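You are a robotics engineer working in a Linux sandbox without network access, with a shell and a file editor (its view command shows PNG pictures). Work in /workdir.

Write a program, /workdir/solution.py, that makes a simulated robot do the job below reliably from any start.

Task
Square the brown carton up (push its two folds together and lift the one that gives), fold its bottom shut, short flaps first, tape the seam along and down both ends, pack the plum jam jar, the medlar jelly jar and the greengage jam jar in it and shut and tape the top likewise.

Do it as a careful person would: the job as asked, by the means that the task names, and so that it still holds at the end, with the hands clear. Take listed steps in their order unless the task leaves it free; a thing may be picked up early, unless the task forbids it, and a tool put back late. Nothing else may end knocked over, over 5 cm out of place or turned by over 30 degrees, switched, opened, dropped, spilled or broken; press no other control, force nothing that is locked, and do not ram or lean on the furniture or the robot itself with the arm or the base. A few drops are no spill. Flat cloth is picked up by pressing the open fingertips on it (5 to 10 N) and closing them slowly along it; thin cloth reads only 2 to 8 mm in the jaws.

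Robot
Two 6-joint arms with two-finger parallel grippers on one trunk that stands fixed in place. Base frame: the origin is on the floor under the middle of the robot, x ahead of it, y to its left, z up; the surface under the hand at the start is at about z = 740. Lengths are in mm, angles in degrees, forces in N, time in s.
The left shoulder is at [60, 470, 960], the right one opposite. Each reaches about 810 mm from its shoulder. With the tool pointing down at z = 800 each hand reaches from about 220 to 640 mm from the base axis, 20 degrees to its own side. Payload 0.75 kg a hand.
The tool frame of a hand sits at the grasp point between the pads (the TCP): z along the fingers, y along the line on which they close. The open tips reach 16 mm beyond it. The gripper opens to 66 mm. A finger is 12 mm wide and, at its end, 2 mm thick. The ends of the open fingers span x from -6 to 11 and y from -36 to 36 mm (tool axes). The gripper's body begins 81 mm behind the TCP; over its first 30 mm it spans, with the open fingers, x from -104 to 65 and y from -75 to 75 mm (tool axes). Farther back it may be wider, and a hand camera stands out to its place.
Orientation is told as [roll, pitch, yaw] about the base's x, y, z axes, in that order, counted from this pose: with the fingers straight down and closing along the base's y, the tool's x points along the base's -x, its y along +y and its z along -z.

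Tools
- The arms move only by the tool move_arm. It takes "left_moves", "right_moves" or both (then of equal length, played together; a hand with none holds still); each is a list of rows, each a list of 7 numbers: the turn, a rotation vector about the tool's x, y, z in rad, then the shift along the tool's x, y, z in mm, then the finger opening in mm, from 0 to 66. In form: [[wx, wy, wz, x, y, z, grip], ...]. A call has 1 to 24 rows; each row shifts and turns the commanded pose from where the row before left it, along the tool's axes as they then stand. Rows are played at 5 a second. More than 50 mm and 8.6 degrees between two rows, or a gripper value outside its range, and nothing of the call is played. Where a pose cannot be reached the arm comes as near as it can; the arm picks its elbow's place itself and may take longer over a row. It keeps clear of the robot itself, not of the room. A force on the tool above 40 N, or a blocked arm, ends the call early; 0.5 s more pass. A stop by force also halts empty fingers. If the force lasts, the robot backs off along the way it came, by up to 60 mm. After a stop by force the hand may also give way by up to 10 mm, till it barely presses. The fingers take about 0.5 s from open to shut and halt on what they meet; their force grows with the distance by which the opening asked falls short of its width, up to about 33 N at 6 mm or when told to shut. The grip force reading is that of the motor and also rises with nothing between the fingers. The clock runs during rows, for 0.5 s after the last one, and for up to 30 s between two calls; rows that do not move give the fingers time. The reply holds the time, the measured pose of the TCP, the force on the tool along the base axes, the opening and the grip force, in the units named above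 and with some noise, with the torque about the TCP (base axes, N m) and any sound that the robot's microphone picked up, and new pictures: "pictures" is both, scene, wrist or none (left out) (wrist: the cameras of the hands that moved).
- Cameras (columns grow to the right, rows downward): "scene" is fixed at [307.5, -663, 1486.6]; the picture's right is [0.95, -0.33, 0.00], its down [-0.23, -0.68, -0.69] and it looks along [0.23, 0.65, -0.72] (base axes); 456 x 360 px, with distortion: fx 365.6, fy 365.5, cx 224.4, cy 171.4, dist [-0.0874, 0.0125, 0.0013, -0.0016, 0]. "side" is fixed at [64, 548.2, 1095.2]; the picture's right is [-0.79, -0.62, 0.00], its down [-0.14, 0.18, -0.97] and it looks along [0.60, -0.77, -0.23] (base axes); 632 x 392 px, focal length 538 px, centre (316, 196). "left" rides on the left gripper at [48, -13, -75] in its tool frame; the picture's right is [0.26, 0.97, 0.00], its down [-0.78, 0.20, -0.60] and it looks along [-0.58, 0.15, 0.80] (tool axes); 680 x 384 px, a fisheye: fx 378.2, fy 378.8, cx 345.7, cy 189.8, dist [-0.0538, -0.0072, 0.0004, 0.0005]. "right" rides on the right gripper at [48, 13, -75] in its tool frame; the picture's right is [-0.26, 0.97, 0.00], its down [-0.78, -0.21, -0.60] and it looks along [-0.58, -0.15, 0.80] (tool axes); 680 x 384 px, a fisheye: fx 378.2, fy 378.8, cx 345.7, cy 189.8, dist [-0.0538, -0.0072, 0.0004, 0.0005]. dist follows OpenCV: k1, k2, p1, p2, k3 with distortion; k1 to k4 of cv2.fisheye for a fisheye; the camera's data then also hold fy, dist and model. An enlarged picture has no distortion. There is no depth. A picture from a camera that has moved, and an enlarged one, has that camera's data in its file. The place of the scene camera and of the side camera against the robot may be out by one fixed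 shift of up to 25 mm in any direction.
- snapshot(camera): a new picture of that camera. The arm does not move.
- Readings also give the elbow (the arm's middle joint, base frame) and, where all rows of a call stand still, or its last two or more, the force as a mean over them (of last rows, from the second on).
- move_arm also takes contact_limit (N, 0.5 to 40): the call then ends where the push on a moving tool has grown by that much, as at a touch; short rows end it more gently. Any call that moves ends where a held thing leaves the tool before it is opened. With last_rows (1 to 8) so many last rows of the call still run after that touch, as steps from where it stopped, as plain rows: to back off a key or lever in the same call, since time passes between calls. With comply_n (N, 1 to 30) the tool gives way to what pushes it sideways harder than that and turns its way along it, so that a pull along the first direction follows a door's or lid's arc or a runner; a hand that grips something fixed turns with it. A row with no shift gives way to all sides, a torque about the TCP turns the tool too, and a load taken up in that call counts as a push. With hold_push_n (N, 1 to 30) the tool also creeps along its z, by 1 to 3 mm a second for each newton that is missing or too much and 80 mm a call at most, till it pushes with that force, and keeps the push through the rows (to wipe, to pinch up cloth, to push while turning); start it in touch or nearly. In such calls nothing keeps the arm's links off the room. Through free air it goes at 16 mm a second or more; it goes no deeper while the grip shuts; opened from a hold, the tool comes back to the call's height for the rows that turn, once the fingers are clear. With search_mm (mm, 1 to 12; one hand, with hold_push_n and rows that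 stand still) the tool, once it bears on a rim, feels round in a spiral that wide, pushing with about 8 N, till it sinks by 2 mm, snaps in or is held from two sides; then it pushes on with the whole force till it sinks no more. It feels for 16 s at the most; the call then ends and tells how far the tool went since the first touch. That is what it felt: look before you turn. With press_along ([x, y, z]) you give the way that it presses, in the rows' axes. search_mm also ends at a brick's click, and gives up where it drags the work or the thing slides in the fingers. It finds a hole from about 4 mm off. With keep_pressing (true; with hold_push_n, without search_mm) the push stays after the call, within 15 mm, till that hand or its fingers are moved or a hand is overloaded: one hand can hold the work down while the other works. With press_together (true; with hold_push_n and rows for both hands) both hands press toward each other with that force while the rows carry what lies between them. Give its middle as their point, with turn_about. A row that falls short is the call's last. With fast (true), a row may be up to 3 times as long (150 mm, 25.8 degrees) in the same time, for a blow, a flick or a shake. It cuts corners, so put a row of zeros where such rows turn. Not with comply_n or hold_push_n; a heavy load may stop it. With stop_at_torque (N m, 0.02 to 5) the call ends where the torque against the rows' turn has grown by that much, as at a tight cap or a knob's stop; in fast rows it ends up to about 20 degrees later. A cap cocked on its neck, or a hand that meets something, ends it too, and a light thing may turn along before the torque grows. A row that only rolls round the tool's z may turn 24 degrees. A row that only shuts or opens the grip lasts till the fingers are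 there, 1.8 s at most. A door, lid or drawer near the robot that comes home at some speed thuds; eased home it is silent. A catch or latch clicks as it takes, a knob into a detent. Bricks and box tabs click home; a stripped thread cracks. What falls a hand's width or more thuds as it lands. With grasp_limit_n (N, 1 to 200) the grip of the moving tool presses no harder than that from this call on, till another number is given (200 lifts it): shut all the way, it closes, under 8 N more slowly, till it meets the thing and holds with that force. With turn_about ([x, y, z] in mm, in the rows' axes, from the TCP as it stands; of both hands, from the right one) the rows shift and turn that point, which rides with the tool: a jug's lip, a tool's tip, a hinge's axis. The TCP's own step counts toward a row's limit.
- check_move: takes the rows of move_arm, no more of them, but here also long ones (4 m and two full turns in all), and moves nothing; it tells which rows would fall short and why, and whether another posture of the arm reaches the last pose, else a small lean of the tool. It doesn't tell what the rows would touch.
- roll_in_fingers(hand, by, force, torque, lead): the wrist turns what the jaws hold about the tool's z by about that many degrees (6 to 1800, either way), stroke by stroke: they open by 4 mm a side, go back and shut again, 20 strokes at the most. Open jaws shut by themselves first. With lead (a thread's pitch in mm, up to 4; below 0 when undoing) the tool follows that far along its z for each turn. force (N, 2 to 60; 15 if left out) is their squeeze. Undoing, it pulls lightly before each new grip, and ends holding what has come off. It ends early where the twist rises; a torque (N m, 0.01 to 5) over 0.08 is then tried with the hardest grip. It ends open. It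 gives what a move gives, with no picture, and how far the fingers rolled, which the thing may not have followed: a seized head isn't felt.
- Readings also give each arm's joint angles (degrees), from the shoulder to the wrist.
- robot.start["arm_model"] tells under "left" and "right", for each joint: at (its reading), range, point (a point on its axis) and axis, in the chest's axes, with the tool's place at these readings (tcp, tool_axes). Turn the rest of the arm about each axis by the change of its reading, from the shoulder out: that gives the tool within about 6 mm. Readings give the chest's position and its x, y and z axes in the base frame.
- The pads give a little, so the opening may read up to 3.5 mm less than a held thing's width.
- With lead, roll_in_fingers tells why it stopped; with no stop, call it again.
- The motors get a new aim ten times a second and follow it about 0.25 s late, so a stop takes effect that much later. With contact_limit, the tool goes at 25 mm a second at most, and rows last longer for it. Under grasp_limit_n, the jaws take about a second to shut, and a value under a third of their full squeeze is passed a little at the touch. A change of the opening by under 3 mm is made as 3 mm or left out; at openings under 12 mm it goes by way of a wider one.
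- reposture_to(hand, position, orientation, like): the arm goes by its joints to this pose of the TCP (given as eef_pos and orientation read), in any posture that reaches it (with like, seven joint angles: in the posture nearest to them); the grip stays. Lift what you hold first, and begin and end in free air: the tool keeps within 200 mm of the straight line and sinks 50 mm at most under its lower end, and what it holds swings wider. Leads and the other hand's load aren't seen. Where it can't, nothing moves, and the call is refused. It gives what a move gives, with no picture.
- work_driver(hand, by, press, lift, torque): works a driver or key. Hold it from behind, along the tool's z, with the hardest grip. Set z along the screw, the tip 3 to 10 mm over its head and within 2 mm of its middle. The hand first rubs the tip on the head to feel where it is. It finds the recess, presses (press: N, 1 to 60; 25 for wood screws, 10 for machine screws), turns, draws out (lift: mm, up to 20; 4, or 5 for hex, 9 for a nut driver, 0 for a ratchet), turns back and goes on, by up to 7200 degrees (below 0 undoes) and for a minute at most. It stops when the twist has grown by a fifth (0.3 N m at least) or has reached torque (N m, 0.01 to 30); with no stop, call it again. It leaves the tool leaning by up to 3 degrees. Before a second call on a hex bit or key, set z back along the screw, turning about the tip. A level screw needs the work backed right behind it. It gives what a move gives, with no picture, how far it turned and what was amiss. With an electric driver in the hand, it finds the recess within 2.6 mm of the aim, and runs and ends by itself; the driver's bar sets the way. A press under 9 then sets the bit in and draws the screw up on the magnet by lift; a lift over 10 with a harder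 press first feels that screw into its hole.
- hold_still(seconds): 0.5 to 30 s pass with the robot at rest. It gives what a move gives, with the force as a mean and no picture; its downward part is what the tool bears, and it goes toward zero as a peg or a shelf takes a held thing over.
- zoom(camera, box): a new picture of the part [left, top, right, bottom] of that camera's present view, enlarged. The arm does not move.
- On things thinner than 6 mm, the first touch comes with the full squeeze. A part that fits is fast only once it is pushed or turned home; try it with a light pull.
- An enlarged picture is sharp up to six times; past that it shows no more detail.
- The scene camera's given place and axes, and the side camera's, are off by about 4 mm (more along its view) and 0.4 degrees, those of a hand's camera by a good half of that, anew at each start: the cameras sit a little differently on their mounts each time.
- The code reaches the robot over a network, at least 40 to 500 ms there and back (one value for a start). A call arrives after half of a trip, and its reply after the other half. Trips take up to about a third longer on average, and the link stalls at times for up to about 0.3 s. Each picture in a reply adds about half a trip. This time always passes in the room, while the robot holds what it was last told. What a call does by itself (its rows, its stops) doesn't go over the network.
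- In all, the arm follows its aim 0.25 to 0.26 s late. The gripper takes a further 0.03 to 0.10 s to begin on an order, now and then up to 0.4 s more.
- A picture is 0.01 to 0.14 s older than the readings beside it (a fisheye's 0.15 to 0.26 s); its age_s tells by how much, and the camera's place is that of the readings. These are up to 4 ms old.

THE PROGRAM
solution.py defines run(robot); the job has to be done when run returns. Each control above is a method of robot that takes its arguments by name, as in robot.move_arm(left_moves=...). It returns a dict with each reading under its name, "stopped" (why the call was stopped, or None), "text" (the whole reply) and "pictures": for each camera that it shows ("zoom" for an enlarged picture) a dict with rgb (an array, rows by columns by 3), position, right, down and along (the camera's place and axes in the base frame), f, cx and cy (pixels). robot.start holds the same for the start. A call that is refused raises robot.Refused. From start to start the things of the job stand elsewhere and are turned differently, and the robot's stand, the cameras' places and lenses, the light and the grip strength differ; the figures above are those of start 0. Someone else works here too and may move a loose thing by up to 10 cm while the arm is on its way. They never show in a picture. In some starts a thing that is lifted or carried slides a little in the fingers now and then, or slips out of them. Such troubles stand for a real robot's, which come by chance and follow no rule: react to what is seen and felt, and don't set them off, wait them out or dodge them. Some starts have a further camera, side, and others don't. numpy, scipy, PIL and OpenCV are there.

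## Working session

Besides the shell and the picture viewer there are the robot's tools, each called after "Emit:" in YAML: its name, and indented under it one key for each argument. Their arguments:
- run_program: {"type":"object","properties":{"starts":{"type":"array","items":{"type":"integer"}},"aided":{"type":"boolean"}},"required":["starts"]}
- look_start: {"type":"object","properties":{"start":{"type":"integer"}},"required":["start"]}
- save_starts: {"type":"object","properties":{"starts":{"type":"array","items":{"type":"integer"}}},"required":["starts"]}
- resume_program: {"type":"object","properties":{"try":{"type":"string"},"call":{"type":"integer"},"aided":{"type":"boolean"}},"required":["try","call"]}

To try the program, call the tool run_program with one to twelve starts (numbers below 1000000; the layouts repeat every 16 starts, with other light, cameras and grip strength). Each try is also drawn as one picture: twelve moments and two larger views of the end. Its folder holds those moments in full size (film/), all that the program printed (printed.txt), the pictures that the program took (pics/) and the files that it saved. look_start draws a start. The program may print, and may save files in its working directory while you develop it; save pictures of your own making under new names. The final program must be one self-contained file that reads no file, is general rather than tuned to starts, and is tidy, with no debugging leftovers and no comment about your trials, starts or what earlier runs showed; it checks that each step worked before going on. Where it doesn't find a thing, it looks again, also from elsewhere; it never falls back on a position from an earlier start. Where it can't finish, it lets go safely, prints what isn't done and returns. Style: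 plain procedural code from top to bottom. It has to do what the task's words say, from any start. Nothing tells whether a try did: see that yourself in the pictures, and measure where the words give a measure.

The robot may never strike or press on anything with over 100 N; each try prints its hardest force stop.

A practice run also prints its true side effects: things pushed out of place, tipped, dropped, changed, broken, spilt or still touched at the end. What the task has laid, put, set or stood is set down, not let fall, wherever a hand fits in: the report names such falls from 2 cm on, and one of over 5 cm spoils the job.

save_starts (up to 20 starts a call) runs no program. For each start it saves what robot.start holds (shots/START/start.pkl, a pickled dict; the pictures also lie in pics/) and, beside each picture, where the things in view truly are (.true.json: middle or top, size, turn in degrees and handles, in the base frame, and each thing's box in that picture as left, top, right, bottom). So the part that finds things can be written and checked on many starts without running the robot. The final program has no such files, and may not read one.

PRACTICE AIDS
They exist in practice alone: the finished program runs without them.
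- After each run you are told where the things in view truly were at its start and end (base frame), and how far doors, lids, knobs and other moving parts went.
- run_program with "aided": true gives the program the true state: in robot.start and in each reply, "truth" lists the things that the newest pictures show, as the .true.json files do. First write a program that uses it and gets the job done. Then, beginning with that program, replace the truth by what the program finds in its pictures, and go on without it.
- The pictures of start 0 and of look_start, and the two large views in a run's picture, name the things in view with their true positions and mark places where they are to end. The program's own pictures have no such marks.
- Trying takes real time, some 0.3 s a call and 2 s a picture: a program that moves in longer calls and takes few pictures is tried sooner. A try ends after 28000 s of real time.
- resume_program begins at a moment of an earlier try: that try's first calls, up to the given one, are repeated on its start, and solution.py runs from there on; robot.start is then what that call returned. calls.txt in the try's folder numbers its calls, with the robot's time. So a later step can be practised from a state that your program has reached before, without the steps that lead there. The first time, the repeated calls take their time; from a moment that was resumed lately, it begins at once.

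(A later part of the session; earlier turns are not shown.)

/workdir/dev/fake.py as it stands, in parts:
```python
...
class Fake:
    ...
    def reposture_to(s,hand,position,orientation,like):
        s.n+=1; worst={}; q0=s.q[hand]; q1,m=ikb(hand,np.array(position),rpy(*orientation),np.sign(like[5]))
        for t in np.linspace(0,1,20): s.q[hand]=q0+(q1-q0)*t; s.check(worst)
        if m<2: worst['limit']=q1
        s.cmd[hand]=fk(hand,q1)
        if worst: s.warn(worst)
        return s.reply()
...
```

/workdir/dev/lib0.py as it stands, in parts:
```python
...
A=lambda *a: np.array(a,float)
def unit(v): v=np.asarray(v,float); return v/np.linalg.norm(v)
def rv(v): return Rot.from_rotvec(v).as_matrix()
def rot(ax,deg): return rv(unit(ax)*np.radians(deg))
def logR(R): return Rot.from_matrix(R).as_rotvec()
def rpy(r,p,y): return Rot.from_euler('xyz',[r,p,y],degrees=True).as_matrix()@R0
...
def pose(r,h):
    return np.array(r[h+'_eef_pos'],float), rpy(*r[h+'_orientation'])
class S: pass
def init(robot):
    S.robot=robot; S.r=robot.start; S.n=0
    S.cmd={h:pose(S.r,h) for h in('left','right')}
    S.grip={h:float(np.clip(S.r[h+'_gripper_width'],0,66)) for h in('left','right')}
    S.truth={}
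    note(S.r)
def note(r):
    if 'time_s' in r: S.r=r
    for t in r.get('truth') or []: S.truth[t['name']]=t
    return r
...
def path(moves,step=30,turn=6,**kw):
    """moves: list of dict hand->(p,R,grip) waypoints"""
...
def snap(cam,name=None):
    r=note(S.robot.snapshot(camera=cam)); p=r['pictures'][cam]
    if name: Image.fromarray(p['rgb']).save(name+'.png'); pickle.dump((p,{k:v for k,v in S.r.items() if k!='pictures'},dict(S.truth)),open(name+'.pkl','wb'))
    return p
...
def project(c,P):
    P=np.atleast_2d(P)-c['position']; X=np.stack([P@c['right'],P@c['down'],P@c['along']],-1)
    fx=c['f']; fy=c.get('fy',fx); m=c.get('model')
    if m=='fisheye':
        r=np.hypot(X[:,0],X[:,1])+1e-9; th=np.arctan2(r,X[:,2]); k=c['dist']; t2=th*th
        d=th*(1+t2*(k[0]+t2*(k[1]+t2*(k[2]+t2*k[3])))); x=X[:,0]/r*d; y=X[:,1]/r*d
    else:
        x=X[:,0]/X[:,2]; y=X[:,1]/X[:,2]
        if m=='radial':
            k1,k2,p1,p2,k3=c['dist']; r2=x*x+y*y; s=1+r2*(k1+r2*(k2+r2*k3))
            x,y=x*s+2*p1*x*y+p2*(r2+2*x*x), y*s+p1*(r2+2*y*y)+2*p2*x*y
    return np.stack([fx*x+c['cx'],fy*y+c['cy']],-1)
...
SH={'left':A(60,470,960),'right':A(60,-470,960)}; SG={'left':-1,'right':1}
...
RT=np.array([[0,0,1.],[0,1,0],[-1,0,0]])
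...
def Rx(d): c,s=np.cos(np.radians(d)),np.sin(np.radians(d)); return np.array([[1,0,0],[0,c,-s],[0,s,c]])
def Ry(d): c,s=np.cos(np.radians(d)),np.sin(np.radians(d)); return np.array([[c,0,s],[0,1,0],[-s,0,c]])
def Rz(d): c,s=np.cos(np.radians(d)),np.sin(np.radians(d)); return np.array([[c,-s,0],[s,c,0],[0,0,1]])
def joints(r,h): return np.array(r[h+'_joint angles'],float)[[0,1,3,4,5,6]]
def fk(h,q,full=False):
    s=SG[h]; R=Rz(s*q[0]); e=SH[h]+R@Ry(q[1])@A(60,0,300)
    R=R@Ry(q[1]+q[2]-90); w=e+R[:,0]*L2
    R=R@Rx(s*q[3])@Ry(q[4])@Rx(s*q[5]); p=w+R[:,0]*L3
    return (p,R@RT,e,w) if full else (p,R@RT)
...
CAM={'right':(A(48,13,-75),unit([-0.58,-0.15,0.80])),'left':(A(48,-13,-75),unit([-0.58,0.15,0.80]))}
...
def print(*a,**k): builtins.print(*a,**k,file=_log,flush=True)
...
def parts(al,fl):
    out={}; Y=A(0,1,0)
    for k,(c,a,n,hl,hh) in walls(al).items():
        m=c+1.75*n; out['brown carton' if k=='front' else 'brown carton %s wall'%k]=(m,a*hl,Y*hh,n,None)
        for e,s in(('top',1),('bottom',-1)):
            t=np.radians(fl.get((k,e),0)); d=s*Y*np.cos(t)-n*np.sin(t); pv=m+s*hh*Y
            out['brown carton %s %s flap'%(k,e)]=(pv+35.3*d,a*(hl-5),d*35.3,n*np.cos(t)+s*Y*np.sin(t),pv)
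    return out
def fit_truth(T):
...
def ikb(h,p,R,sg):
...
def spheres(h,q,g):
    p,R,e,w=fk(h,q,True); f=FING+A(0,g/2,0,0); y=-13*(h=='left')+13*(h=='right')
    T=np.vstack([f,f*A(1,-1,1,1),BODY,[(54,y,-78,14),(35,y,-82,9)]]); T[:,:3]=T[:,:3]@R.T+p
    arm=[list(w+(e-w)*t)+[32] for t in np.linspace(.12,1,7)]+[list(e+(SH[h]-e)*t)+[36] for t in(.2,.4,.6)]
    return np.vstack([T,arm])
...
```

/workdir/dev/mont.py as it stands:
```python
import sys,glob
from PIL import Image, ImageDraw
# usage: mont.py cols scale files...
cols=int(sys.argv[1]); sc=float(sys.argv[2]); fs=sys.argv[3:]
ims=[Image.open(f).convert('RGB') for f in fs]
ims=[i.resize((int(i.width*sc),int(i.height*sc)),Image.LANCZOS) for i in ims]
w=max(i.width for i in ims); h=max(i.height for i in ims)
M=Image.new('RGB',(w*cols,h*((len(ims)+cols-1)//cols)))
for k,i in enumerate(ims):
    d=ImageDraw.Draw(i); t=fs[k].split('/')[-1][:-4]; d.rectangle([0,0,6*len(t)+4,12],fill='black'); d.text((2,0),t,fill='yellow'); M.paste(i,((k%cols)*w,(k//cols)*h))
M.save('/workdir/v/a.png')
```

View /workdir/v/a.png

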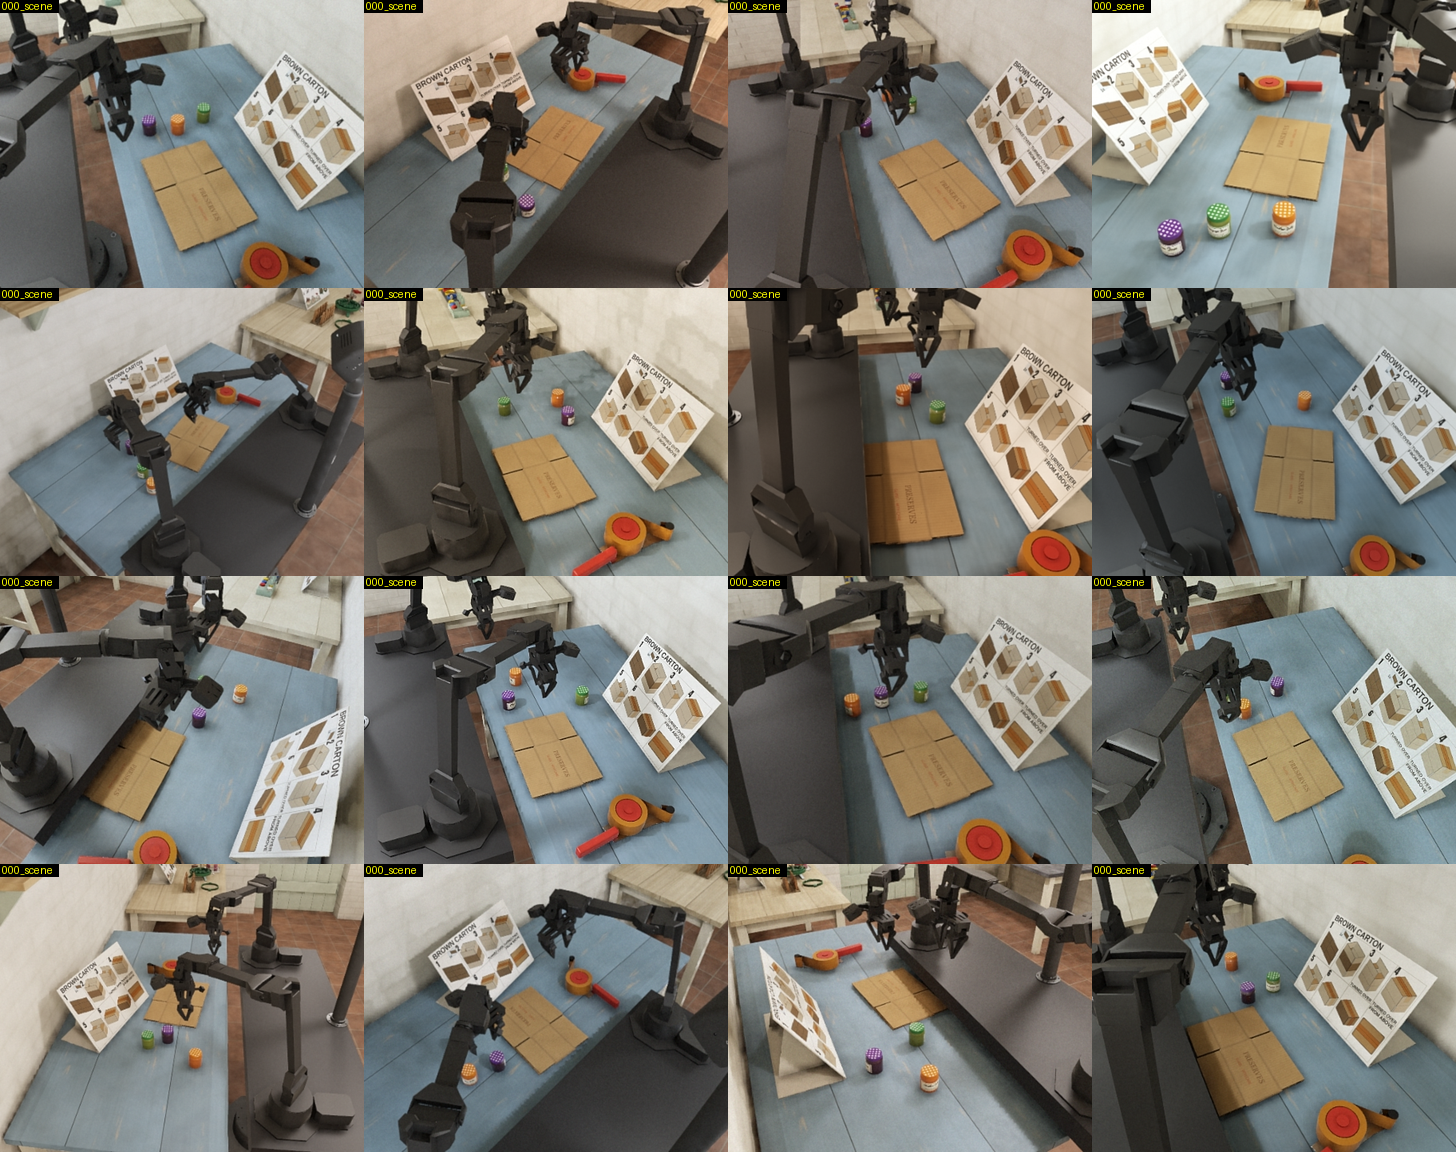

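```bash
cd /workdir; cat > dev/vis.py <<'E'
# experimental vision (needs lib0 names)
def kraft(rgb):
    """Per pixel, 0..1: how much it looks like brown card."""
    x=cv2.GaussianBlur(rgb.astype(np.float32),(0,0),.8)+4; rg=np.log(x[...,0]/x[...,1]); gb=np.log(x[...,1]/x[...,2])
    st=lambda v,a,b: np.clip((v-a)/(b-a),0,1)
    return st(rg+gb,.3,.5)*st(rg,.0,.1)*st(gb-.55*rg,0,.12)
def cuboids(C,R,al,fl):
    out=[]
    for m,a,d,n,pv in parts(al,fl).values():
        la,ld=np.linalg.norm(a),np.linalg.norm(d); out.append((C+R@m,R@np.column_stack([a/la,d/ld,n]),A(la,ld,1.75)))
    return out
def hits(eye,P,boxes,shrink=0.):
    """Share of the way from eye to each point at which a box is first met (inf: none)."""
    best=np.full(len(P),np.inf)
    for c,R,half in boxes:
        o=(eye-c)@R; d=(P-eye)@R; d=np.where(np.abs(d)<1e-9,1e-9,d); t1=(-half+shrink-o)/d; t2=(half-shrink-o)/d
        a=np.minimum(t1,t2).max(1); b=np.maximum(t1,t2).min(1); best=np.where((a<b)&(a>0),np.minimum(best,a),best)
    return best
def outline(eye,boxes,gap=9):
    """Visible outline points of boxes: box index, local point, local tangent, local outward, is-silhouette."""
    I=[];L=[];T=[];N=[]
    for i,(c,R,half) in enumerate(boxes):
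        o=(eye-c)@R
        for k in range(3):
            if half[k]<5: continue
            u,v=(k+1)%3,(k+2)%3
            for su in(-1,1):
                for sv in(-1,1):
                    if (su*o[u]>half[u])==(sv*o[v]>half[v]): continue
                    n=int(2*half[k]/gap); p=np.zeros((n,3)); p[:,k]=(np.arange(n)+.5)/n*2*half[k]-half[k]; p[:,u]=su*half[u]; p[:,v]=sv*half[v]
                    w=np.cross(p-o,np.eye(3)[k]); w/=np.linalg.norm(w,axis=1)[:,None]; w*=np.sign(w[:,u]*su+w[:,v]*sv)[:,None]
                    I+=[i]*n; L.append(p); T.append(np.tile(np.eye(3)[k],(n,1))); N.append(w)
    I=np.array(I); L,T,N=map(np.vstack,(L,T,N)); Rs=np.array([b[1] for b in boxes])[I]; w=lambda v: np.einsum('nij,nj->ni',Rs,v)
    P=np.array([b[0] for b in boxes])[I]+w(L); dist=np.linalg.norm(P-eye,axis=1)
    vis=hits(eye,P,boxes,.3)>1-2/dist; beyond=hits(eye,P+2.5*w(N),boxes)
    keep=vis&(beyond>1+8/dist)
    return I[keep],L[keep],w(N)[keep],np.isinf(hits(eye,P+6*w(N),boxes))[keep]&np.isinf(beyond[keep])
def moved(cam,d):
    W=rv(np.radians(d[3:6])); return dict(cam,position=cam['position']+d[:3],**{k:W@cam[k] for k in('right','down','along')})
def sample(img,uv): return cv2.remap(img,uv[...,0].astype(np.float32),uv[...,1].astype(np.float32),cv2.INTER_LINEAR,borderMode=cv2.BORDER_CONSTANT,borderValue=0)
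def prepare(pic):
    rgb=pic['rgb']; x=cv2.GaussianBlur(rgb.astype(np.float32),(0,0),1.2)
    dark=((x.max(2)<95)&(np.ptp(x,axis=2)<.2*x.max(2)+3)).astype(np.uint8); dark=cv2.morphologyEx(dark,cv2.MORPH_OPEN,np.ones((7,7),np.uint8))
    ok=np.ones(rgb.shape[:2],np.float32)
    if 'mask' in pic: ok*=1-pic['mask']
    return kraft(rgb),np.log(cv2.GaussianBlur(rgb.astype(np.float32).mean(2),(0,0),1.)+15),ok
def fit(pic,model,x0,sd,scales=(24,16,10,6,4,2.5,1.5,1.5)):
    """model(x)->(camera, boxes)"""
    K,G,ok=pic.setdefault('prep',None) or prepare(pic); pic['prep']=(K,G,ok); x=np.array(x0,float); sd=np.array(sd,float)
    for s in scales:
        cam,boxes=model(x); I,L,N,sil=outline(cam['position'],boxes)
        def uvs(x,off=0):
            cam,boxes=model(x); return project(cam,np.array([b[0] for b in boxes])[I]+np.einsum('nij,nj->ni',np.array([b[1] for b in boxes])[I],L)+off)
        uv=uvs(x); n=uvs(x,N)-uv; n/=np.linalg.norm(n,axis=1)[:,None]
        J=np.stack([((uvs(x+np.eye(len(x))[k]*.1)-uv)*n).sum(1)/.1 for k in range(len(x))],1)
        w=int(np.clip(s/2,2,8)); r=int(2.5*s+w+1); t=np.arange(-r,r+1.); tan=n[:,::-1]*[1,-1]
        grid=uv[:,None]+t[None,:,None]*n[:,None]
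        prof=lambda im: sum(sample(im,grid+k*tan[:,None]) for k in(-3,0,3))/3
        def step(p,w): c=np.cumsum(p,1); d=np.zeros_like(p); d[:,w:-w]=(2*c[:,w:-w]-p[:,w:-w]-c[:,:-2*w]-c[:,2*w:]+0)/w; return d
        def stepf(p,w):
            k=np.r_[np.ones(w),0,-np.ones(w)][None]/w; return cv2.filter2D(p,-1,k,borderType=cv2.BORDER_REPLICATE)
        good=cv2.erode((prof(ok)>.99).astype(np.uint8),np.ones((1,2*w+1),np.uint8))
        edge=np.clip(np.abs(stepf(prof(G),2))/.25,0,1)
        score=np.where(sil[:,None],np.clip(stepf(prof(K),w),0,1)**2,.4*edge**2 if s<8 else 0)*good
        dx=np.zeros(len(x))
        for it in range(4):
            p=score*np.exp(-.5*((t[None]-(J@dx)[:,None])/s)**2); tot=p.sum(1); mu=(p*t).sum(1)/(tot+1e-9)
            wt=p.max(1)/(p.max(1)+.1)/(s*s+1)
            dx=np.linalg.solve((J.T*wt)@J/4+np.diag(1/sd**2),(J.T*wt)@mu/4+(np.array(x0)-x)/sd**2)
        x=x+dx
    seen=good[:,r]>0
    return x,dict(n=int(seen.sum()),sil=float((p.max(1)[seen&sil]>.15).mean()) if (seen&sil).any() else 0,cov=np.linalg.inv((J.T*wt)@J/4+np.diag(1/sd**2)))
def draw(pic,cam,boxes,img=None,col=(0,255,0)):
    img=pic['rgb'].copy() if img is None else img; I,L,N,sil=outline(cam['position'],boxes,5)
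    uv=project(cam,np.array([boxes[i][0]+boxes[i][1]@l for i,l in zip(I,L)]))
    for (u,v),s in zip(uv,sil):
        if abs(u)<2000 and abs(v)<2000: cv2.circle(img,(int(round(u)),int(round(v))),1,col if s else (col[0],col[1],255),-1)
    return img
E
cat > /tmp/t1.py <<'E'
import os; os.chdir('/tmp'); exec(open('/workdir/dev/lib0.py').read()); exec(open('/workdir/dev/vis.py').read()); from builtins import print
import glob,time
D='/workdir/runs/033_start4/'; c,r,T=pickle.load(open(sorted(glob.glob(D+'*_e.pkl'))[-1],'rb')); C,R,al=fit_truth(T); B=cuboids(C,R,al,S.fl); res={}
for h in SH:
    fs=sorted(glob.glob(D+'c_%s_*.pkl'%h)); P=[pickle.load(open(f,'rb')) for f in fs]
    mx=np.sort([p[0]['rgb'].max(2) for p in P],0)[-3]; mask=cv2.dilate((mx<110).astype(np.uint8),np.ones((7,7),np.uint8)); Image.fromarray(mask*255).save('/workdir/v/mask_%s.png'%h)
    for f,(p,r,_) in zip(fs,P):
        p['mask']=mask; t0=time.time()
        x,info=fit(p,lambda x:(moved(p,x),B),np.zeros(6),[10,10,10,4,4,4],(32,24,16,10,6,4,2.5,1.5,1.5))
        tp,tR=pose(r,h); W=rv(np.radians(x[3:])); tipp=tp+tR@A(0,0,16); e=W@(tipp-p['position'])+p['position']+x[:3]-tipp
        print(h[0],f[-6:-4],'q',np.round(joints(r,h)).astype(int),'tip',e,'rot',x[3:],'tool',tR.T@x[3:],'sd %.1f'%np.sqrt(np.diag(info['cov']))[:3].max(),'%.2f'%info['sil'])
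        res[(h,f)]=(joints(r,h),tp,tR,x,info,p['position'])
        Image.fromarray(draw(p,moved(p,x),B,draw(p,p,B,col=(255,0,0)))).save('/workdir/v/f_'+f[-12:-4].replace('_','')+'.png')
pickle.dump(res,open('/workdir/v/cal4.pkl','wb')); print(time.time()-t0)
E
python3 /tmp/t1.py | sed 's/  */ /g'; python3 dev/mont.py 4 0.55 $(ls v/f_*.png | awk 'NR%2==0' | head -16)
```

```text
l 00 q [ 80 28 46 -45 94 -125] tip [8.9 8.1 7.6] rot [-0.9 0.4 3.5] tool [ 1.6 -0.9 -3.1] sd 2.0 0.97
l 01 q [ 92 14 94 -59 90 -43] tip [10.4 -1. 15.7] rot [-1.1 -1.5 2.7] tool [ 1. 1.9 -2.5] sd 1.7 0.95
l 02 q [ 70 -14 137 -107 31 -34] tip [11.7 -0.6 13.6] rot [-2.1 -0.1 0.8] tool [-0.4 1.3 -1.8] sd 1.2 0.79
l 03 q [ 76 2 106 -39 55 -48] tip [11.7 5.6 9.3] rot [ 0.4 -0.1 2.5] tool [ 1. 1.6 -1.8] sd 1.2 0.83
l 04 q [ 56 16 64 20 102 30] tip [ 8.2 11.6 5.5] rot [4.4 0.9 2. ] tool [-3. 2.1 -3.4] sd 1.6 0.83
l 05 q [ 78 -10 141 -114 41 -44] tip [ 6.8 -2.1 14.6] rot [-2.9 -0.2 0.4] tool [-0.3 2. -2.2] sd 1.1 0.88
l 06 q [ 64 25 47 -30 108 -96] tip [8. 5.2 6.3] rot [ 1.2 -0.3 3.4] tool [ 2.4 0.8 -2.5] sd 2.0 0.99
l 07 q [56 3 88 21 77 32] tip [ 4.8 11.3 2.4] rot [3.9 1.5 1.8] tool [-3.1 1.8 -2.8] sd 1.5 0.77
l 08 q [ 63 -1 143 129 16 -101] tip [-2.9 -5. 4.4] rot [-2.5 2.5 -1.2] tool [ 3.4 0.3 -1.5] sd 2.7 0.93
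l 09 q [ 78 20 72 -39 64 -159] tip [8.4 7. 3.8] rot [0.2 0.6 3. ] tool [ 1.1 -1.9 -2.2] sd 1.6 0.91
l 10 q [ 88 27 54 -13 83 104] tip [ 8.9 11.8 7.3] rot [2.2 0.1 3.1] tool [-2.6 -1.3 -2.4] sd 3.0 0.88
l 11 q [ 44 -1 115 77 40 32] tip [-6.6 0.2 -2.1] rot [ 1.4 3.2 -2.6] tool [-3.5 1.9 -1.7] sd 1.1 0.93
l 12 q [ 88 4 103 -31 78 25] tip [ 9.8 6.3 10.4] rot [ 0.5 -2.1 3.6] tool [-2.5 1.5 -3. ] sd 1.8 0.89
l 13 q [ 72 -3 112 128 -22 29] tip [ 0.4 -9.3 9.8] rot [-3.1 1.6 -1.8] tool [-1.9 2.9 -1.8] sd 1.4 0.96
l 14 q [ 60 21 51 160 -81 39] tip [15.3 -8.9 9.5] rot [-3. -1.5 1.5] tool [-1.2 2.5 -2.4] sd 1.5 0.97
l 15 q [ 58 12 69 158 -92 101] tip [ 20.4 -10.1 8.4] rot [-2.4 -2.8 1.1] tool [-3.1 0.6 -2.1] sd 1.3 0.97
l 16 q [ 78 12 92 145 -80 165] tip [ 14.2 -13.6 11.2] rot [-3.6 -1.3 0.1] tool [-1.7 -2.6 -2.2] sd 1.0 0.90
r 00 q [ 59 17 52 -16 83 -156] tip [ 7.6 -5.8 6.4] rot [-3.9 -1.1 1.2] tool [-2.7 -1.1 -3.1] sd 1.8 0.94
r 01 q [ 31 10 100 66 67 45] tip [-7.3 0.5 -2.2] rot [-2.2 -1.7 4.6] tool [ 4.4 -0.1 -3.1] sd 0.9 0.92
r 02 q [ 49 -4 105 24 30 146] tip [-0.1 1.3 -2.4] rot [-4. -1.9 3.7] tool [ 0.9 -2.7 -5. ] sd 1.1 0.91
r 03 q [ 71 27 53 -36 110 -65] tip [ 3.5 -6. 12.7] rot [-3.4 -0.5 0.9] tool [-0.6 2.8 -2.1] sd 1.3 0.95
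r 04 q [ 93 -27 157 -123 51 -57] tip [-2.5 1.4 18.9] rot [ 0.3 -4.3 1.5] tool [ 0.3 3.1 -3.3] sd 1.8 0.92
r 05 q [ 84 31 62 -25 87 104] tip [ 2.6 -4.7 6.9] rot [-2.9 -2.5 2.8] tool [ 0.5 -2.9 -3.7] sd 4.0 0.82
r 06 q [ 66 23 62 -27 69 -157] tip [ 7.2 -3.3 6.9] rot [-4. -1.8 1.5] tool [-2.5 -0.9 -3.8] sd 1.3 0.98
r 07 q [ 29 -7 108 14 70 -77] tip [ 3.8 -9.4 -0.4] rot [-3.5 0.4 4.6] tool [-2.3 2.9 -4.4] sd 2.3 0.97
r 08 q [ 63 31 39 -24 91 -162] tip [ 6.1 -4.6 7.3] rot [-3.8 -1. 1.1] tool [-2.7 -1.2 -2.9] sd 1.4 0.97
r 09 q [ 93 45 43 -64 89 -157] tip [ 0.5 -2.9 16.9] rot [-2.1 -2.3 0. ] tool [-2.4 0.1 -2.1] sd 1.7 0.88
r 10 q [ 70 -25 127 -60 39 -95] tip [ 9. -1.4 11.5] rot [-4.3 -3.3 1. ] tool [-1.6 0.9 -5.2] sd 1.4 0.91
r 11 q [ 38 7 85 31 57 151] tip [ 1.2 -2.2 -4. ] rot [-3.6 -1.5 3.5] tool [-0.4 -3.3 -4.1] sd 1.2 0.93
r 12 q [ 92 23 63 -63 104 -79] tip [ 3.4 -4.4 16.7] rot [-2.6 -1.5 -0.4] tool [-1.1 2.2 -1.8] sd 2.5 0.96
r 13 q [ 55 17 66 -162 -88 -98] tip [13.2 6.9 3.1] rot [ 0.8 -3.6 2.2] tool [-1.5 -2.3 -3.3] sd 1.8 0.70
r 14 q [ 81 -7 103 126 -56 56] tip [ 4.1 12.3 15.7] rot [-0.5 -3.1 4.3] tool [ 1.7 3.1 -3.9] sd 1.7 0.93
r 15 q [ 20 0 125 -86 -57 -105] tip [ 5.8 2.5 -7. ] rot [-4.2 -3.1 1.4] tool [-0.7 -3.5 -4. ] sd 1.0 0.87
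r 16 q [ 11 31 84 -127 -66 -5] tip [13.7 -0.8 -6.7] rot [-3.1 -3.6 2.3] tool [-3.1 1.2 -4.2] sd 3.6 0.94
0.2638735771179199
```

View /workdir/v/a.png

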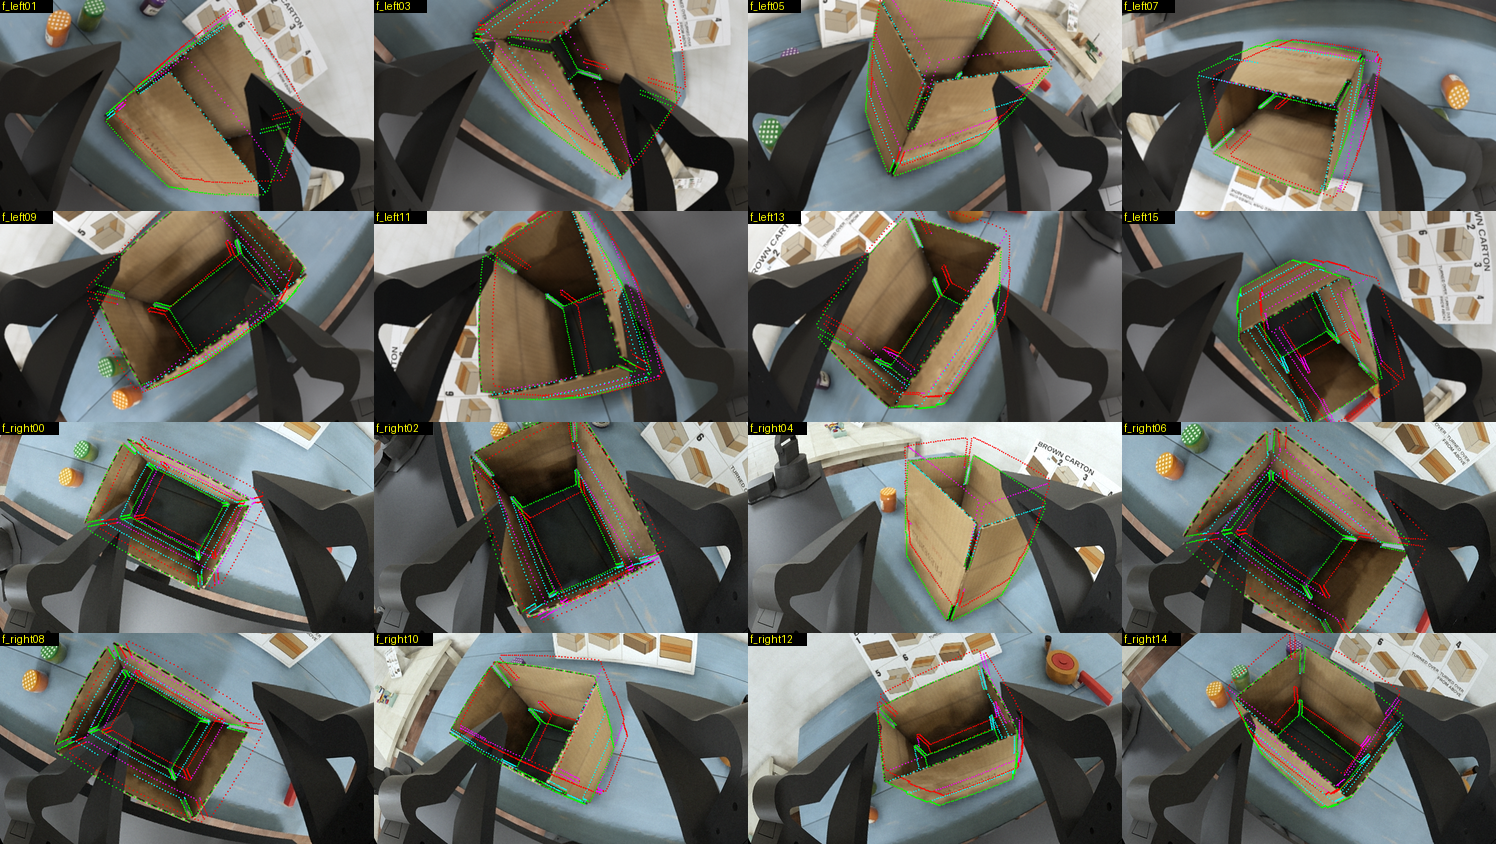

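```bash
cd /workdir; cat > /tmp/t2.py <<'E'
import os; os.chdir('/tmp'); exec(open('/workdir/dev/lib0.py').read()); from builtins import print
np.set_printoptions(precision=2)
res=pickle.load(open('/workdir/v/cal4.pkl','rb'))
def chain(h,q):
    s=SG[h]; R1=Rz(s*q[0]); e=SH[h]+R1@Ry(q[1])@A(60,0,300); R3=R1@Ry(q[1]+q[2]-90); w=e+R3[:,0]*L2; R4=R3@Rx(s*q[3]); R5=R4@Ry(q[4]); R6=R5@Rx(s*q[5])
    ax=[s*Z,R1[:,1],R1[:,1],s*R3[:,0],R4[:,1],s*R5[:,0]]; pt=[SH[h],SH[h],e,w,w,w]; return ax,pt,e,w,R6@RT
def grav(h,q):
    ax,pt,e,w,R=chain(h,q); M=[(1,.8,(SH[h]+e*2)/3),(2,.75,e*.45+w*.55),(4,.1,w+R[:,2]*45),(5,.75,w+R@A(-12,0,100))]
    return np.array([sum(np.cross(c-pt[j],-Z*m*9.81)@ax[j] for k,m,c in M if k>=j)/1000 for j in range(6)])
for h in SH:
    D=[v for k,v in res.items() if k[0]==h]
    print(h,'fk check',np.array([fk(h,d[0])[0]-d[1] for d in D]).std(0))
    for name,use in(('off',[0]),('off+mount',[0,1]),('+flex',[0,1,2]),('+play',[0,1,3]),('all',[0,1,2,3])):
        def resid(v,raw=False):
            v=v.reshape(4,6)*np.array([k in use for k in range(4)])[:,None]; out=[]
            for q,tp,tR,x,info,cp in D:
                g=grav(h,q); p0,R0_=fk(h,q); p,R=fk(h,q+v[0]+v[2]*g+v[3]*np.tanh(g/.05)); W=R@rv(np.radians(v[1][3:]))@R0_.T
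                c=p+R@(R0_.T@(cp-tp)+v[1][:3])+tp-p0; d=np.r_[c-cp,np.degrees(logR(W))]-x
                out.append(d if raw else np.linalg.solve(np.linalg.cholesky(info['cov']+np.diag([.3,.3,.3,.01,.01,.01])),d))
            return np.array(out) if raw else np.r_[np.concatenate(out),(v/np.array([[4]*6,[2,2,2,.3,.3,.3],[1]*6,[1]*6])).ravel()]
        s=least_squares(resid,np.zeros(24),loss='soft_l1'); v=s.x.reshape(4,6)
        print(' ',name,'cost %.0f'%s.cost,'rms',np.sqrt((resid(s.x,True)**2).mean(0)),*[v[k] for k in use])
E
python3 /tmp/t2.py | sed 's/  */ /g'
```

```text
left fk check [0.19 0.26 0.39]
 off cost 205 rms [7.96 2.72 4.46 0.53 1.16 0.89] [ 0.17 0.19 -0.6 -2.1 2.6 3.52]
 off+mount cost 140 rms [5.44 2.59 3.68 0.39 1.09 0.51] [-0.21 0.51 -0.91 -1.73 2.63 2.46] [ 2.58 2.44 -1.11 -0.52 -0.35 -0.05]
 +flex cost 138 rms [5.23 2.58 3.45 0.43 1. 0.6 ] [-0.26 0.91 -0.83 -1.61 2.7 2.51] [ 2.93 2.48 -1.67 -0.52 -0.38 -0.05] [ 0. -0.04 -0.05 -0.33 0.3 0.04]
 +play cost 139 rms [5.33 2.58 3.69 0.4 1.03 0.59] [-0.24 0.56 -0.89 -1.64 2.66 2.52] [ 2.76 2.41 -1.47 -0.55 -0.39 -0.05] [ 0. 0.03 -0.05 -0.13 0.03 0.04]
 all cost 138 rms [5.24 2.61 3.47 0.43 1. 0.61] [-0.25 0.84 -0.73 -1.61 2.7 2.52] [ 2.92 2.53 -1.55 -0.52 -0.4 -0.05] [ 0. -0.04 -0.06 -0.19 0.25 0.03] [-0. 0.05 -0.05 -0.07 0.01 0.02]
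right fk check [0.2 0.26 0.4 ]
 off cost 118 rms [4.88 2.5 3.44 0.42 0.8 0.42] [ 0.5 0.34 -0.93 -2.84 2.14 -2.49]
 off+mount cost 75 rms [3.29 3.23 2.41 0.44 0.53 0.46] [ 0.51 0.4 -0.8 -2.88 2.15 -2.31] [ 4.91 2.76 0.48 0.41 -0.37 -0.04]
 +flex cost 64 rms [3.11 3.24 1.81 0.45 0.51 0.46] [ 0.48 1.19 -0.93 -2.83 2.19 -2.38] [ 5.01 2.38 -0.19 0.4 -0.37 -0.04] [-0. -0.1 0.01 -0.26 -0.18 -0.09]
 +play cost 73 rms [3.35 3.22 2.5 0.48 0.54 0.46] [ 0.52 0.44 -0.78 -2.88 2.16 -2.28] [ 4.91 2.77 0.19 0.41 -0.39 -0.04] [-0. 0.03 -0.05 -0.07 -0.03 -0.24]
 all cost 63 rms [3.11 3.26 1.81 0.46 0.51 0.46] [ 0.48 1.14 -0.91 -2.83 2.2 -2.38] [ 5. 2.36 -0.15 0.41 -0.37 -0.04] [ 0. -0.11 0.02 -0.12 -0.19 -0.03] [-0. 0.07 -0.06 -0.06 0. -0.06]
```

```bash
cd /workdir; cat > /tmp/t3.py <<'E'
exec(open('/tmp/t2.py').read().split('for h in SH:\n    D=')[0])
C=A(355,-23,900)
SD=np.array([[4]*6,[2,2,2,.3,.3,.3],[1]*6,[1]*6,[10,10,10,2,2,2],[1]*6,[2]*6])
for h in SH:
    D=[v for k,v in res.items() if k[0]==h]
    for name,use in(('off+mount',[0,1]),('+base',[0,1,4]),('+base+flex',[0,1,2,4]),('+dir',[0,1,4,5]),('+gain',[0,1,4,6])):
        def resid(v,raw=False):
            v=v.reshape(7,6)*np.array([k in use for k in range(7)])[:,None]; out=[]; ql=A(30,-20,90,0,80,0)
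            for q,tp,tR,x,info,cp in D:
                g=grav(h,q); p0,R0_=fk(h,q); p,R=fk(h,q+v[0]+v[2]*g+v[3]*np.tanh(g/.05)+v[5]*np.sign(q-ql)+v[6]*(q-A(60,10,90,0,60,0))/100); ql=q
                Wb=rv(np.radians(v[4][3:])); p=Wb@(p-SH[h])+SH[h]+v[4][:3]; R=Wb@R
                W=R@rv(np.radians(v[1][3:]))@R0_.T
                c=p+R@(R0_.T@(cp-tp)+v[1][:3])+tp-p0; d=np.r_[c-cp,np.degrees(logR(W))]-x
                out.append(np.r_[d[:3]+np.cross(np.radians(d[3:]),C-cp),d[3:]] if raw else np.linalg.solve(np.linalg.cholesky(info['cov']+np.diag([.3,.3,.3,.01,.01,.01])),d))
            return np.array(out) if raw else np.r_[np.concatenate(out),(v/SD).ravel()]
        s=least_squares(resid,np.zeros(42),loss='soft_l1'); v=s.x.reshape(7,6)
        print(h[0],name,'cost %.0f'%s.cost,'rms',np.sqrt((resid(s.x,True)**2).mean(0)),*[v[k] for k in use])
        if name=='+base': print(np.round(resid(s.x,True),1).T)
E
python3 /tmp/t3.py | sed 's/  */ /g'
```

```text
l off+mount cost 140 rms [1.42 0.74 1.7 0.39 1.09 0.51] [-0.21 0.51 -0.91 -1.73 2.63 2.46] [ 2.58 2.44 -1.11 -0.52 -0.35 -0.05]
l +base cost 32 rms [0.93 0.48 1.19 0.26 0.25 0.34] [ 0.42 -1.01 -0. -2.03 2.62 2.95] [ 0.32 2.05 -1.77 -0.32 -0.05 -0.04] [ 8.27 -1.24 6.72 0.82 1.49 -0.11]
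[[ 0.8 -0.5 0.2 0.9 0.9 0.7 0.8 1.5 0.6 0.2 1.6 -0.5 1. -1.7 -0.9 -0.5 -0.7]
 [ 0.1 0.8 -0.4 -0.2 -0.4 -0.9 0. -0.5 -0.4 -0.5 -0.2 0.3 -0.7 0.6 -0.6 0.2 0.3]
 [-0.8 0.8 -0.2 -0.8 -1.9 -0.6 0.7 -1.8 3. 0.7 -1.3 0.7 -0.6 -0.4 0.7 0.2 -1.3]
 [ 0.4 -0.5 -0.1 0. -0. 0. -0.1 0. 0.6 0.1 -0.2 -0.1 0.2 0.4 0.1 0. -0.1]
 [-0.2 -0.2 -0.2 -0.1 -0.1 0.1 0.1 -0. 0.3 0.1 0.3 0.2 0.7 0.2 0.2 0.2 -0.1]
 [ 0.2 -0.5 0.4 0.1 -0.3 0. 0.5 -0.4 -0.1 0.1 0.2 0.1 -0.8 -0.1 0. 0.4 -0.2]]
l +base+flex cost 31 rms [0.87 0.5 1.09 0.27 0.25 0.34] [ 0.43 -0.74 0.3 -2.03 2.63 2.95] [ 0.24 2.13 -1.37 -0.31 -0.05 -0.05] [-0. -0.02 -0.11 0.01 0.07 -0.03] [ 8.02 -0.64 7.12 0.79 1.48 -0.11]
l +dir cost 31 rms [0.84 0.44 1.15 0.26 0.26 0.34] [ 0.41 -1.15 0.12 -1.99 2.6 2.93] [ 0.46 2.18 -1.88 -0.31 -0.05 -0.05] [ 8.47 -1.72 6.57 0.86 1.48 -0.1 ] [ 0.03 -0.11 -0.1 0.02 -0.03 0.02]
l +gain cost 30 rms [0.77 0.5 1.17 0.28 0.23 0.34] [ 0.45 -0.77 -0.11 -1.99 2.62 2.98] [ 0.09 2.15 -0.89 -0.3 -0.07 -0.04] [ 8.21 -0.38 7.53 0.69 1.4 -0.11] [ 0.05 -0.02 0.13 -0.09 0.01 0.06]
r off+mount cost 75 rms [0.88 1.52 1.63 0.44 0.53 0.46] [ 0.51 0.4 -0.8 -2.88 2.15 -2.31] [ 4.91 2.76 0.48 0.41 -0.37 -0.04]
r +base cost 22 rms [0.84 0.63 0.82 0.25 0.16 0.24] [ 0.87 -0.53 -0.15 -2.89 2.19 -2.08] [ 2.99 1.07 -2.46 -0.07 -0.02 -0.02] [ 7.61 1.05 3.38 -0.52 0.71 0.21]
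[[ 0.2 -0.2 0. 0.7 2.7 0.5 -0.4 -0.4 0.2 0.5 0.9 -0.1 0.5 -0.5 -0.1 -0.2 -1.4]
 [ 0.2 -0.2 -0.4 0.2 2.3 0.4 0.1 -0.4 0.3 -0.5 0.6 0.3 -0.3 0.3 -0.1 -0.2 -0. ]
 [-2. 0.5 0.4 -0.5 -1.3 0.2 -0. 0.4 -0.8 -1.3 0.1 0.4 -1.3 0.6 -0.3 0.2 -0.6]
 [-0.1 0.4 -0. 0.1 0. -0.1 -0. -0.2 -0. -0.4 0.7 -0.2 0. -0.3 -0. 0.1 -0.3]
 [-0. -0.2 0. -0. 0.1 0.5 0. -0.2 -0. 0. 0.2 -0. -0.1 -0.2 -0.1 0. 0.2]
 [ 0. 0.3 0. -0. 0.1 -0.7 -0. -0.4 -0.1 -0.2 -0.2 0.3 0.2 -0.1 -0. 0.1 -0. ]]
r +base+flex cost 20 rms [0.69 0.71 0.83 0.22 0.15 0.23] [ 0.85 -0.22 -0.41 -2.88 2.18 -2.14] [ 2.95 0.9 -2.39 -0.07 -0.03 -0.02] [ 0. -0.04 0.02 -0.23 -0.1 0.28] [ 6.81 0.3 3.87 -0.67 0.84 0.21]
r +dir cost 20 rms [0.77 0.64 0.72 0.24 0.15 0.24] [ 0.86 -0.53 -0.13 -2.9 2.18 -2.1 ] [ 3.08 1.06 -2.57 -0.08 -0.02 -0.02] [ 7.51 1.21 3.23 -0.5 0.73 0.21] [ 0.02 -0.06 -0.02 -0.01 0.01 0.02]
r +gain cost 19 rms [0.71 0.7 0.76 0.22 0.16 0.24] [ 0.85 -0.35 -0.35 -2.89 2.21 -2.12] [ 2.44 0.8 -0.78 -0.07 -0.02 -0.02] [ 6.54 0.12 5.15 -0.53 0.73 0.21] [ 0.27 -0.05 0.33 -0.04 0.04 0.06]
```

```bash
cd /workdir
sed -n 92,100p runs/033_start4/calls.txt | cut -c1-400; python3 - <<'E'
import pickle
p,r,T=pickle.load(open('/workdir/runs/033_start4/c_left_03.pkl','rb')); print(r['left_joint angles'],r['left_eef_pos'],r['left_orientation'])
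p,r,T=pickle.load(open('/workdir/runs/032_start4/06_r30.pkl','rb')); print(r['text'][:1500])
E
```

```text
92 159.1 s move_arm
93 160.7 s move_arm
94 160.9 s snapshot
95 161.3 s snapshot
96 164.9 s move_arm
97 168.7 s move_arm
98 174.3 s move_arm
99 176.6 s move_arm
100 177.8 s hold_still
[75.8, 2.2, 0.0, 105.7, -38.7, 54.9, -47.6] [263.5, 81.5, 1008.9] [34.1, 18.7, -135.6]
time_s: 190.3
left_eef_pos: [300.0, 52.6, 917.0]
left_orientation: [-45.4, -46.0, -60.9]
left_ft_force: [-0.5, 1.5, 2.5]
left_wrist_torque: [-0.05, -0.09, 0.11]
left_gripper_width: 5.3
left_grip_force: 0.1
left_joint angles: [39.5, 24.6, 0.0, 105.5, 74.4, 61.6, -88.0]
left_elbow: [197.8, 356.0, 1208.0]
right_eef_pos: [408.2, -89.7, 922.4]
right_orientation: [-45.0, -47.3, 118.1]
right_ft_force: [-0.2, 2.1, 6.5]
right_wrist_torque: [-0.67, 1.07, 0.46]
right_gripper_width: 8.0
right_grip_force: 9.5
right_joint angles: [39.2, 16.1, 0.0, 119.1, -58.7, -25.8, 10.1]
right_elbow: [169.1, -381.0, 1232.0]
left joints allow a turn about the tool's z of: [80.0, -260.0]
right joints allow a turn about the tool's z of: [170.0, -180.0]
chest position: [-0.0, -0.1, 960.0]
chest axes: [[1.0, 0.0, 0.0001], [0.0, 1.0, 0.0], [-0.0001, 0.0, 1.0]]
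stops so far: 1, the hardest at 42 N
```

```bash
cd /workdir; cat > dev/e17.py <<'E'
def run(robot):
    init(robot); LOG=[]; rng=np.random.default_rng(2); pickle.dump(S.r,open('start.pkl','wb'))
    def mv(qs,rate=4):
        q0={h:ikb(h,*S.cmd[h],1)[0] for h in qs}; n=int(max(np.abs(qs[h]-q0[h]).max() for h in qs)/rate)+1
        path([{h:fk(h,q0[h]+(qs[h]-q0[h])*(i+1)/n)+(66,) for h in qs} for i in range(n)],step=49,turn=8.4)
        for h in qs: LOG.append((h,q0[h],qs[h],pose(S.r,h),np.array(S.r[h+'_ft_force']),n))
    for k,(x,y,z,r,p) in enumerate([(300,130,1060,0,12),(330,330,1040,0,15)]):
        mv({h:ikb(h,A(x,-SG[h]*y,z),rpy(SG[h]*r,p,0),1)[0] for h in SH}); robot.hold_still(seconds=.5)
        for c in('left','right'): snap(c,'s_%s_%d'%(c,k))
    home={h:A(25,-15,80,0,95,25) for h in SH}; mv(home); snap('scene','s_scene')
    t=S.truth['brown carton']; C=A(*t['centre'][:2],750)+70*Rz(t['yaw'])[:,0]
    for h in SH:
        cam,al_=CAM[h]; b=unit(np.cross(al_,[1,0,0])); T=np.column_stack([al_,b,np.cross(al_,b)]); Q=[]
        for az in range(0,360,30):
          for el in(45,60,80):
            for ro in range(0,360,30):
                d=-Rz(az)@Ry(-el)@A(1,0,0); b2=unit(np.cross(d,Z)); Rt=rot(d,ro)@np.column_stack([d,b2,np.cross(d,b2)])@T.T
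                p=C-d*380-Rt@cam; q,m=ikb(h,p,Rt,1)
                if m<12 or q[4]<25 or abs(q[3])>110: continue
                Sp=spheres(h,q,66)
                if (Sp[:,2]-Sp[:,3]).min()>900 and Sp[:,0].max()<470 and Sp[:,0].min()>60 and (p-Rt[:,2]*0+Rt@cam)[0]>200 and (-SG[h]*Sp[:,1]).min()>-170: Q.append(q)
        Q=np.array(Q); w=A(2,2,2,1.5,1.5,.6); sel=[int(np.argmin(np.abs(Q-home[h]).sum(1)))]
        while len(sel)<8: sel.append(int(np.argmax(np.min([np.linalg.norm((Q-Q[i])*w,axis=1) for i in sel],0))))
        print(h,len(Q)); cur=home[h]
        for n in range(8):
            i=min(sel,key=lambda i:np.abs(Q[i]-cur).max()); sel.remove(i); cur=Q[i]; mv({h:cur},6); snap(h,'c_%s_%02d'%(h,n))
        mv({h:home[h]},6)
    if C[1]>-100:
      for i in range(16):
        while True:
            q=rng.uniform([0,-25,50,-100,25,-120],[35,40,130,100,110,120]); ok=True
            for t in np.linspace(0,1,8):
                Sp=spheres('left',ikb('left',*S.cmd['left'],1)[0]*(1-t)+q*t,66); ok&=(Sp[:,2]-Sp[:,3]).min()>870 and Sp[:,1].min()>130 and Sp[:,0].max()<560 and Sp[:,0].min()>40
            if ok: break
        mv({h:q for h in SH})
        for s in(3,1): q=q+rng.uniform(-s,s,6); mv({h:q for h in SH})
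        if i%4==0:
            note(robot.hold_still(seconds=2))
            for h in SH: LOG.append((h,q,q,pose(S.r,h),np.array(S.r[h+'_ft_force']),0))
      t0=S.r['time_s']; repost_=robot.reposture_to(hand='left',position=list(S.r['left_eef_pos']),orientation=list(S.r['left_orientation']),like=list(S.r['left_joint angles'])); print(repost_['time_s']-t0,repost_['text'][:400],S.r['left_eef_pos'])
    pickle.dump(LOG,open('servo.pkl','wb'))
E
cat dev/lib0.py dev/e17.py > solution.py; python3 - <<'E'
import pickle,json
for k in(4,6):
    s=pickle.load(open('/workdir/shots/%d/start.pkl'%k,'rb')); T={t['name']:t for t in json.load(open('/workdir/shots/%d/pics/000_scene.true.json'%k))['things']}
    pickle.dump((s['pictures']['scene'],{a:b for a,b in s.items() if a!='pictures'},T),open('/workdir/v/st%d.pkl'%k,'wb'))
E
python3 dev/fake.py v/st4.pkl 2>&1 | tail; cat /tmp/fk/log.txt | head -2;  python3 dev/fake.py v/st6.pkl 2>&1 | tail; cat /tmp/fk/log.txt
```

```text
left 59
right 89

left 18
right 104
```

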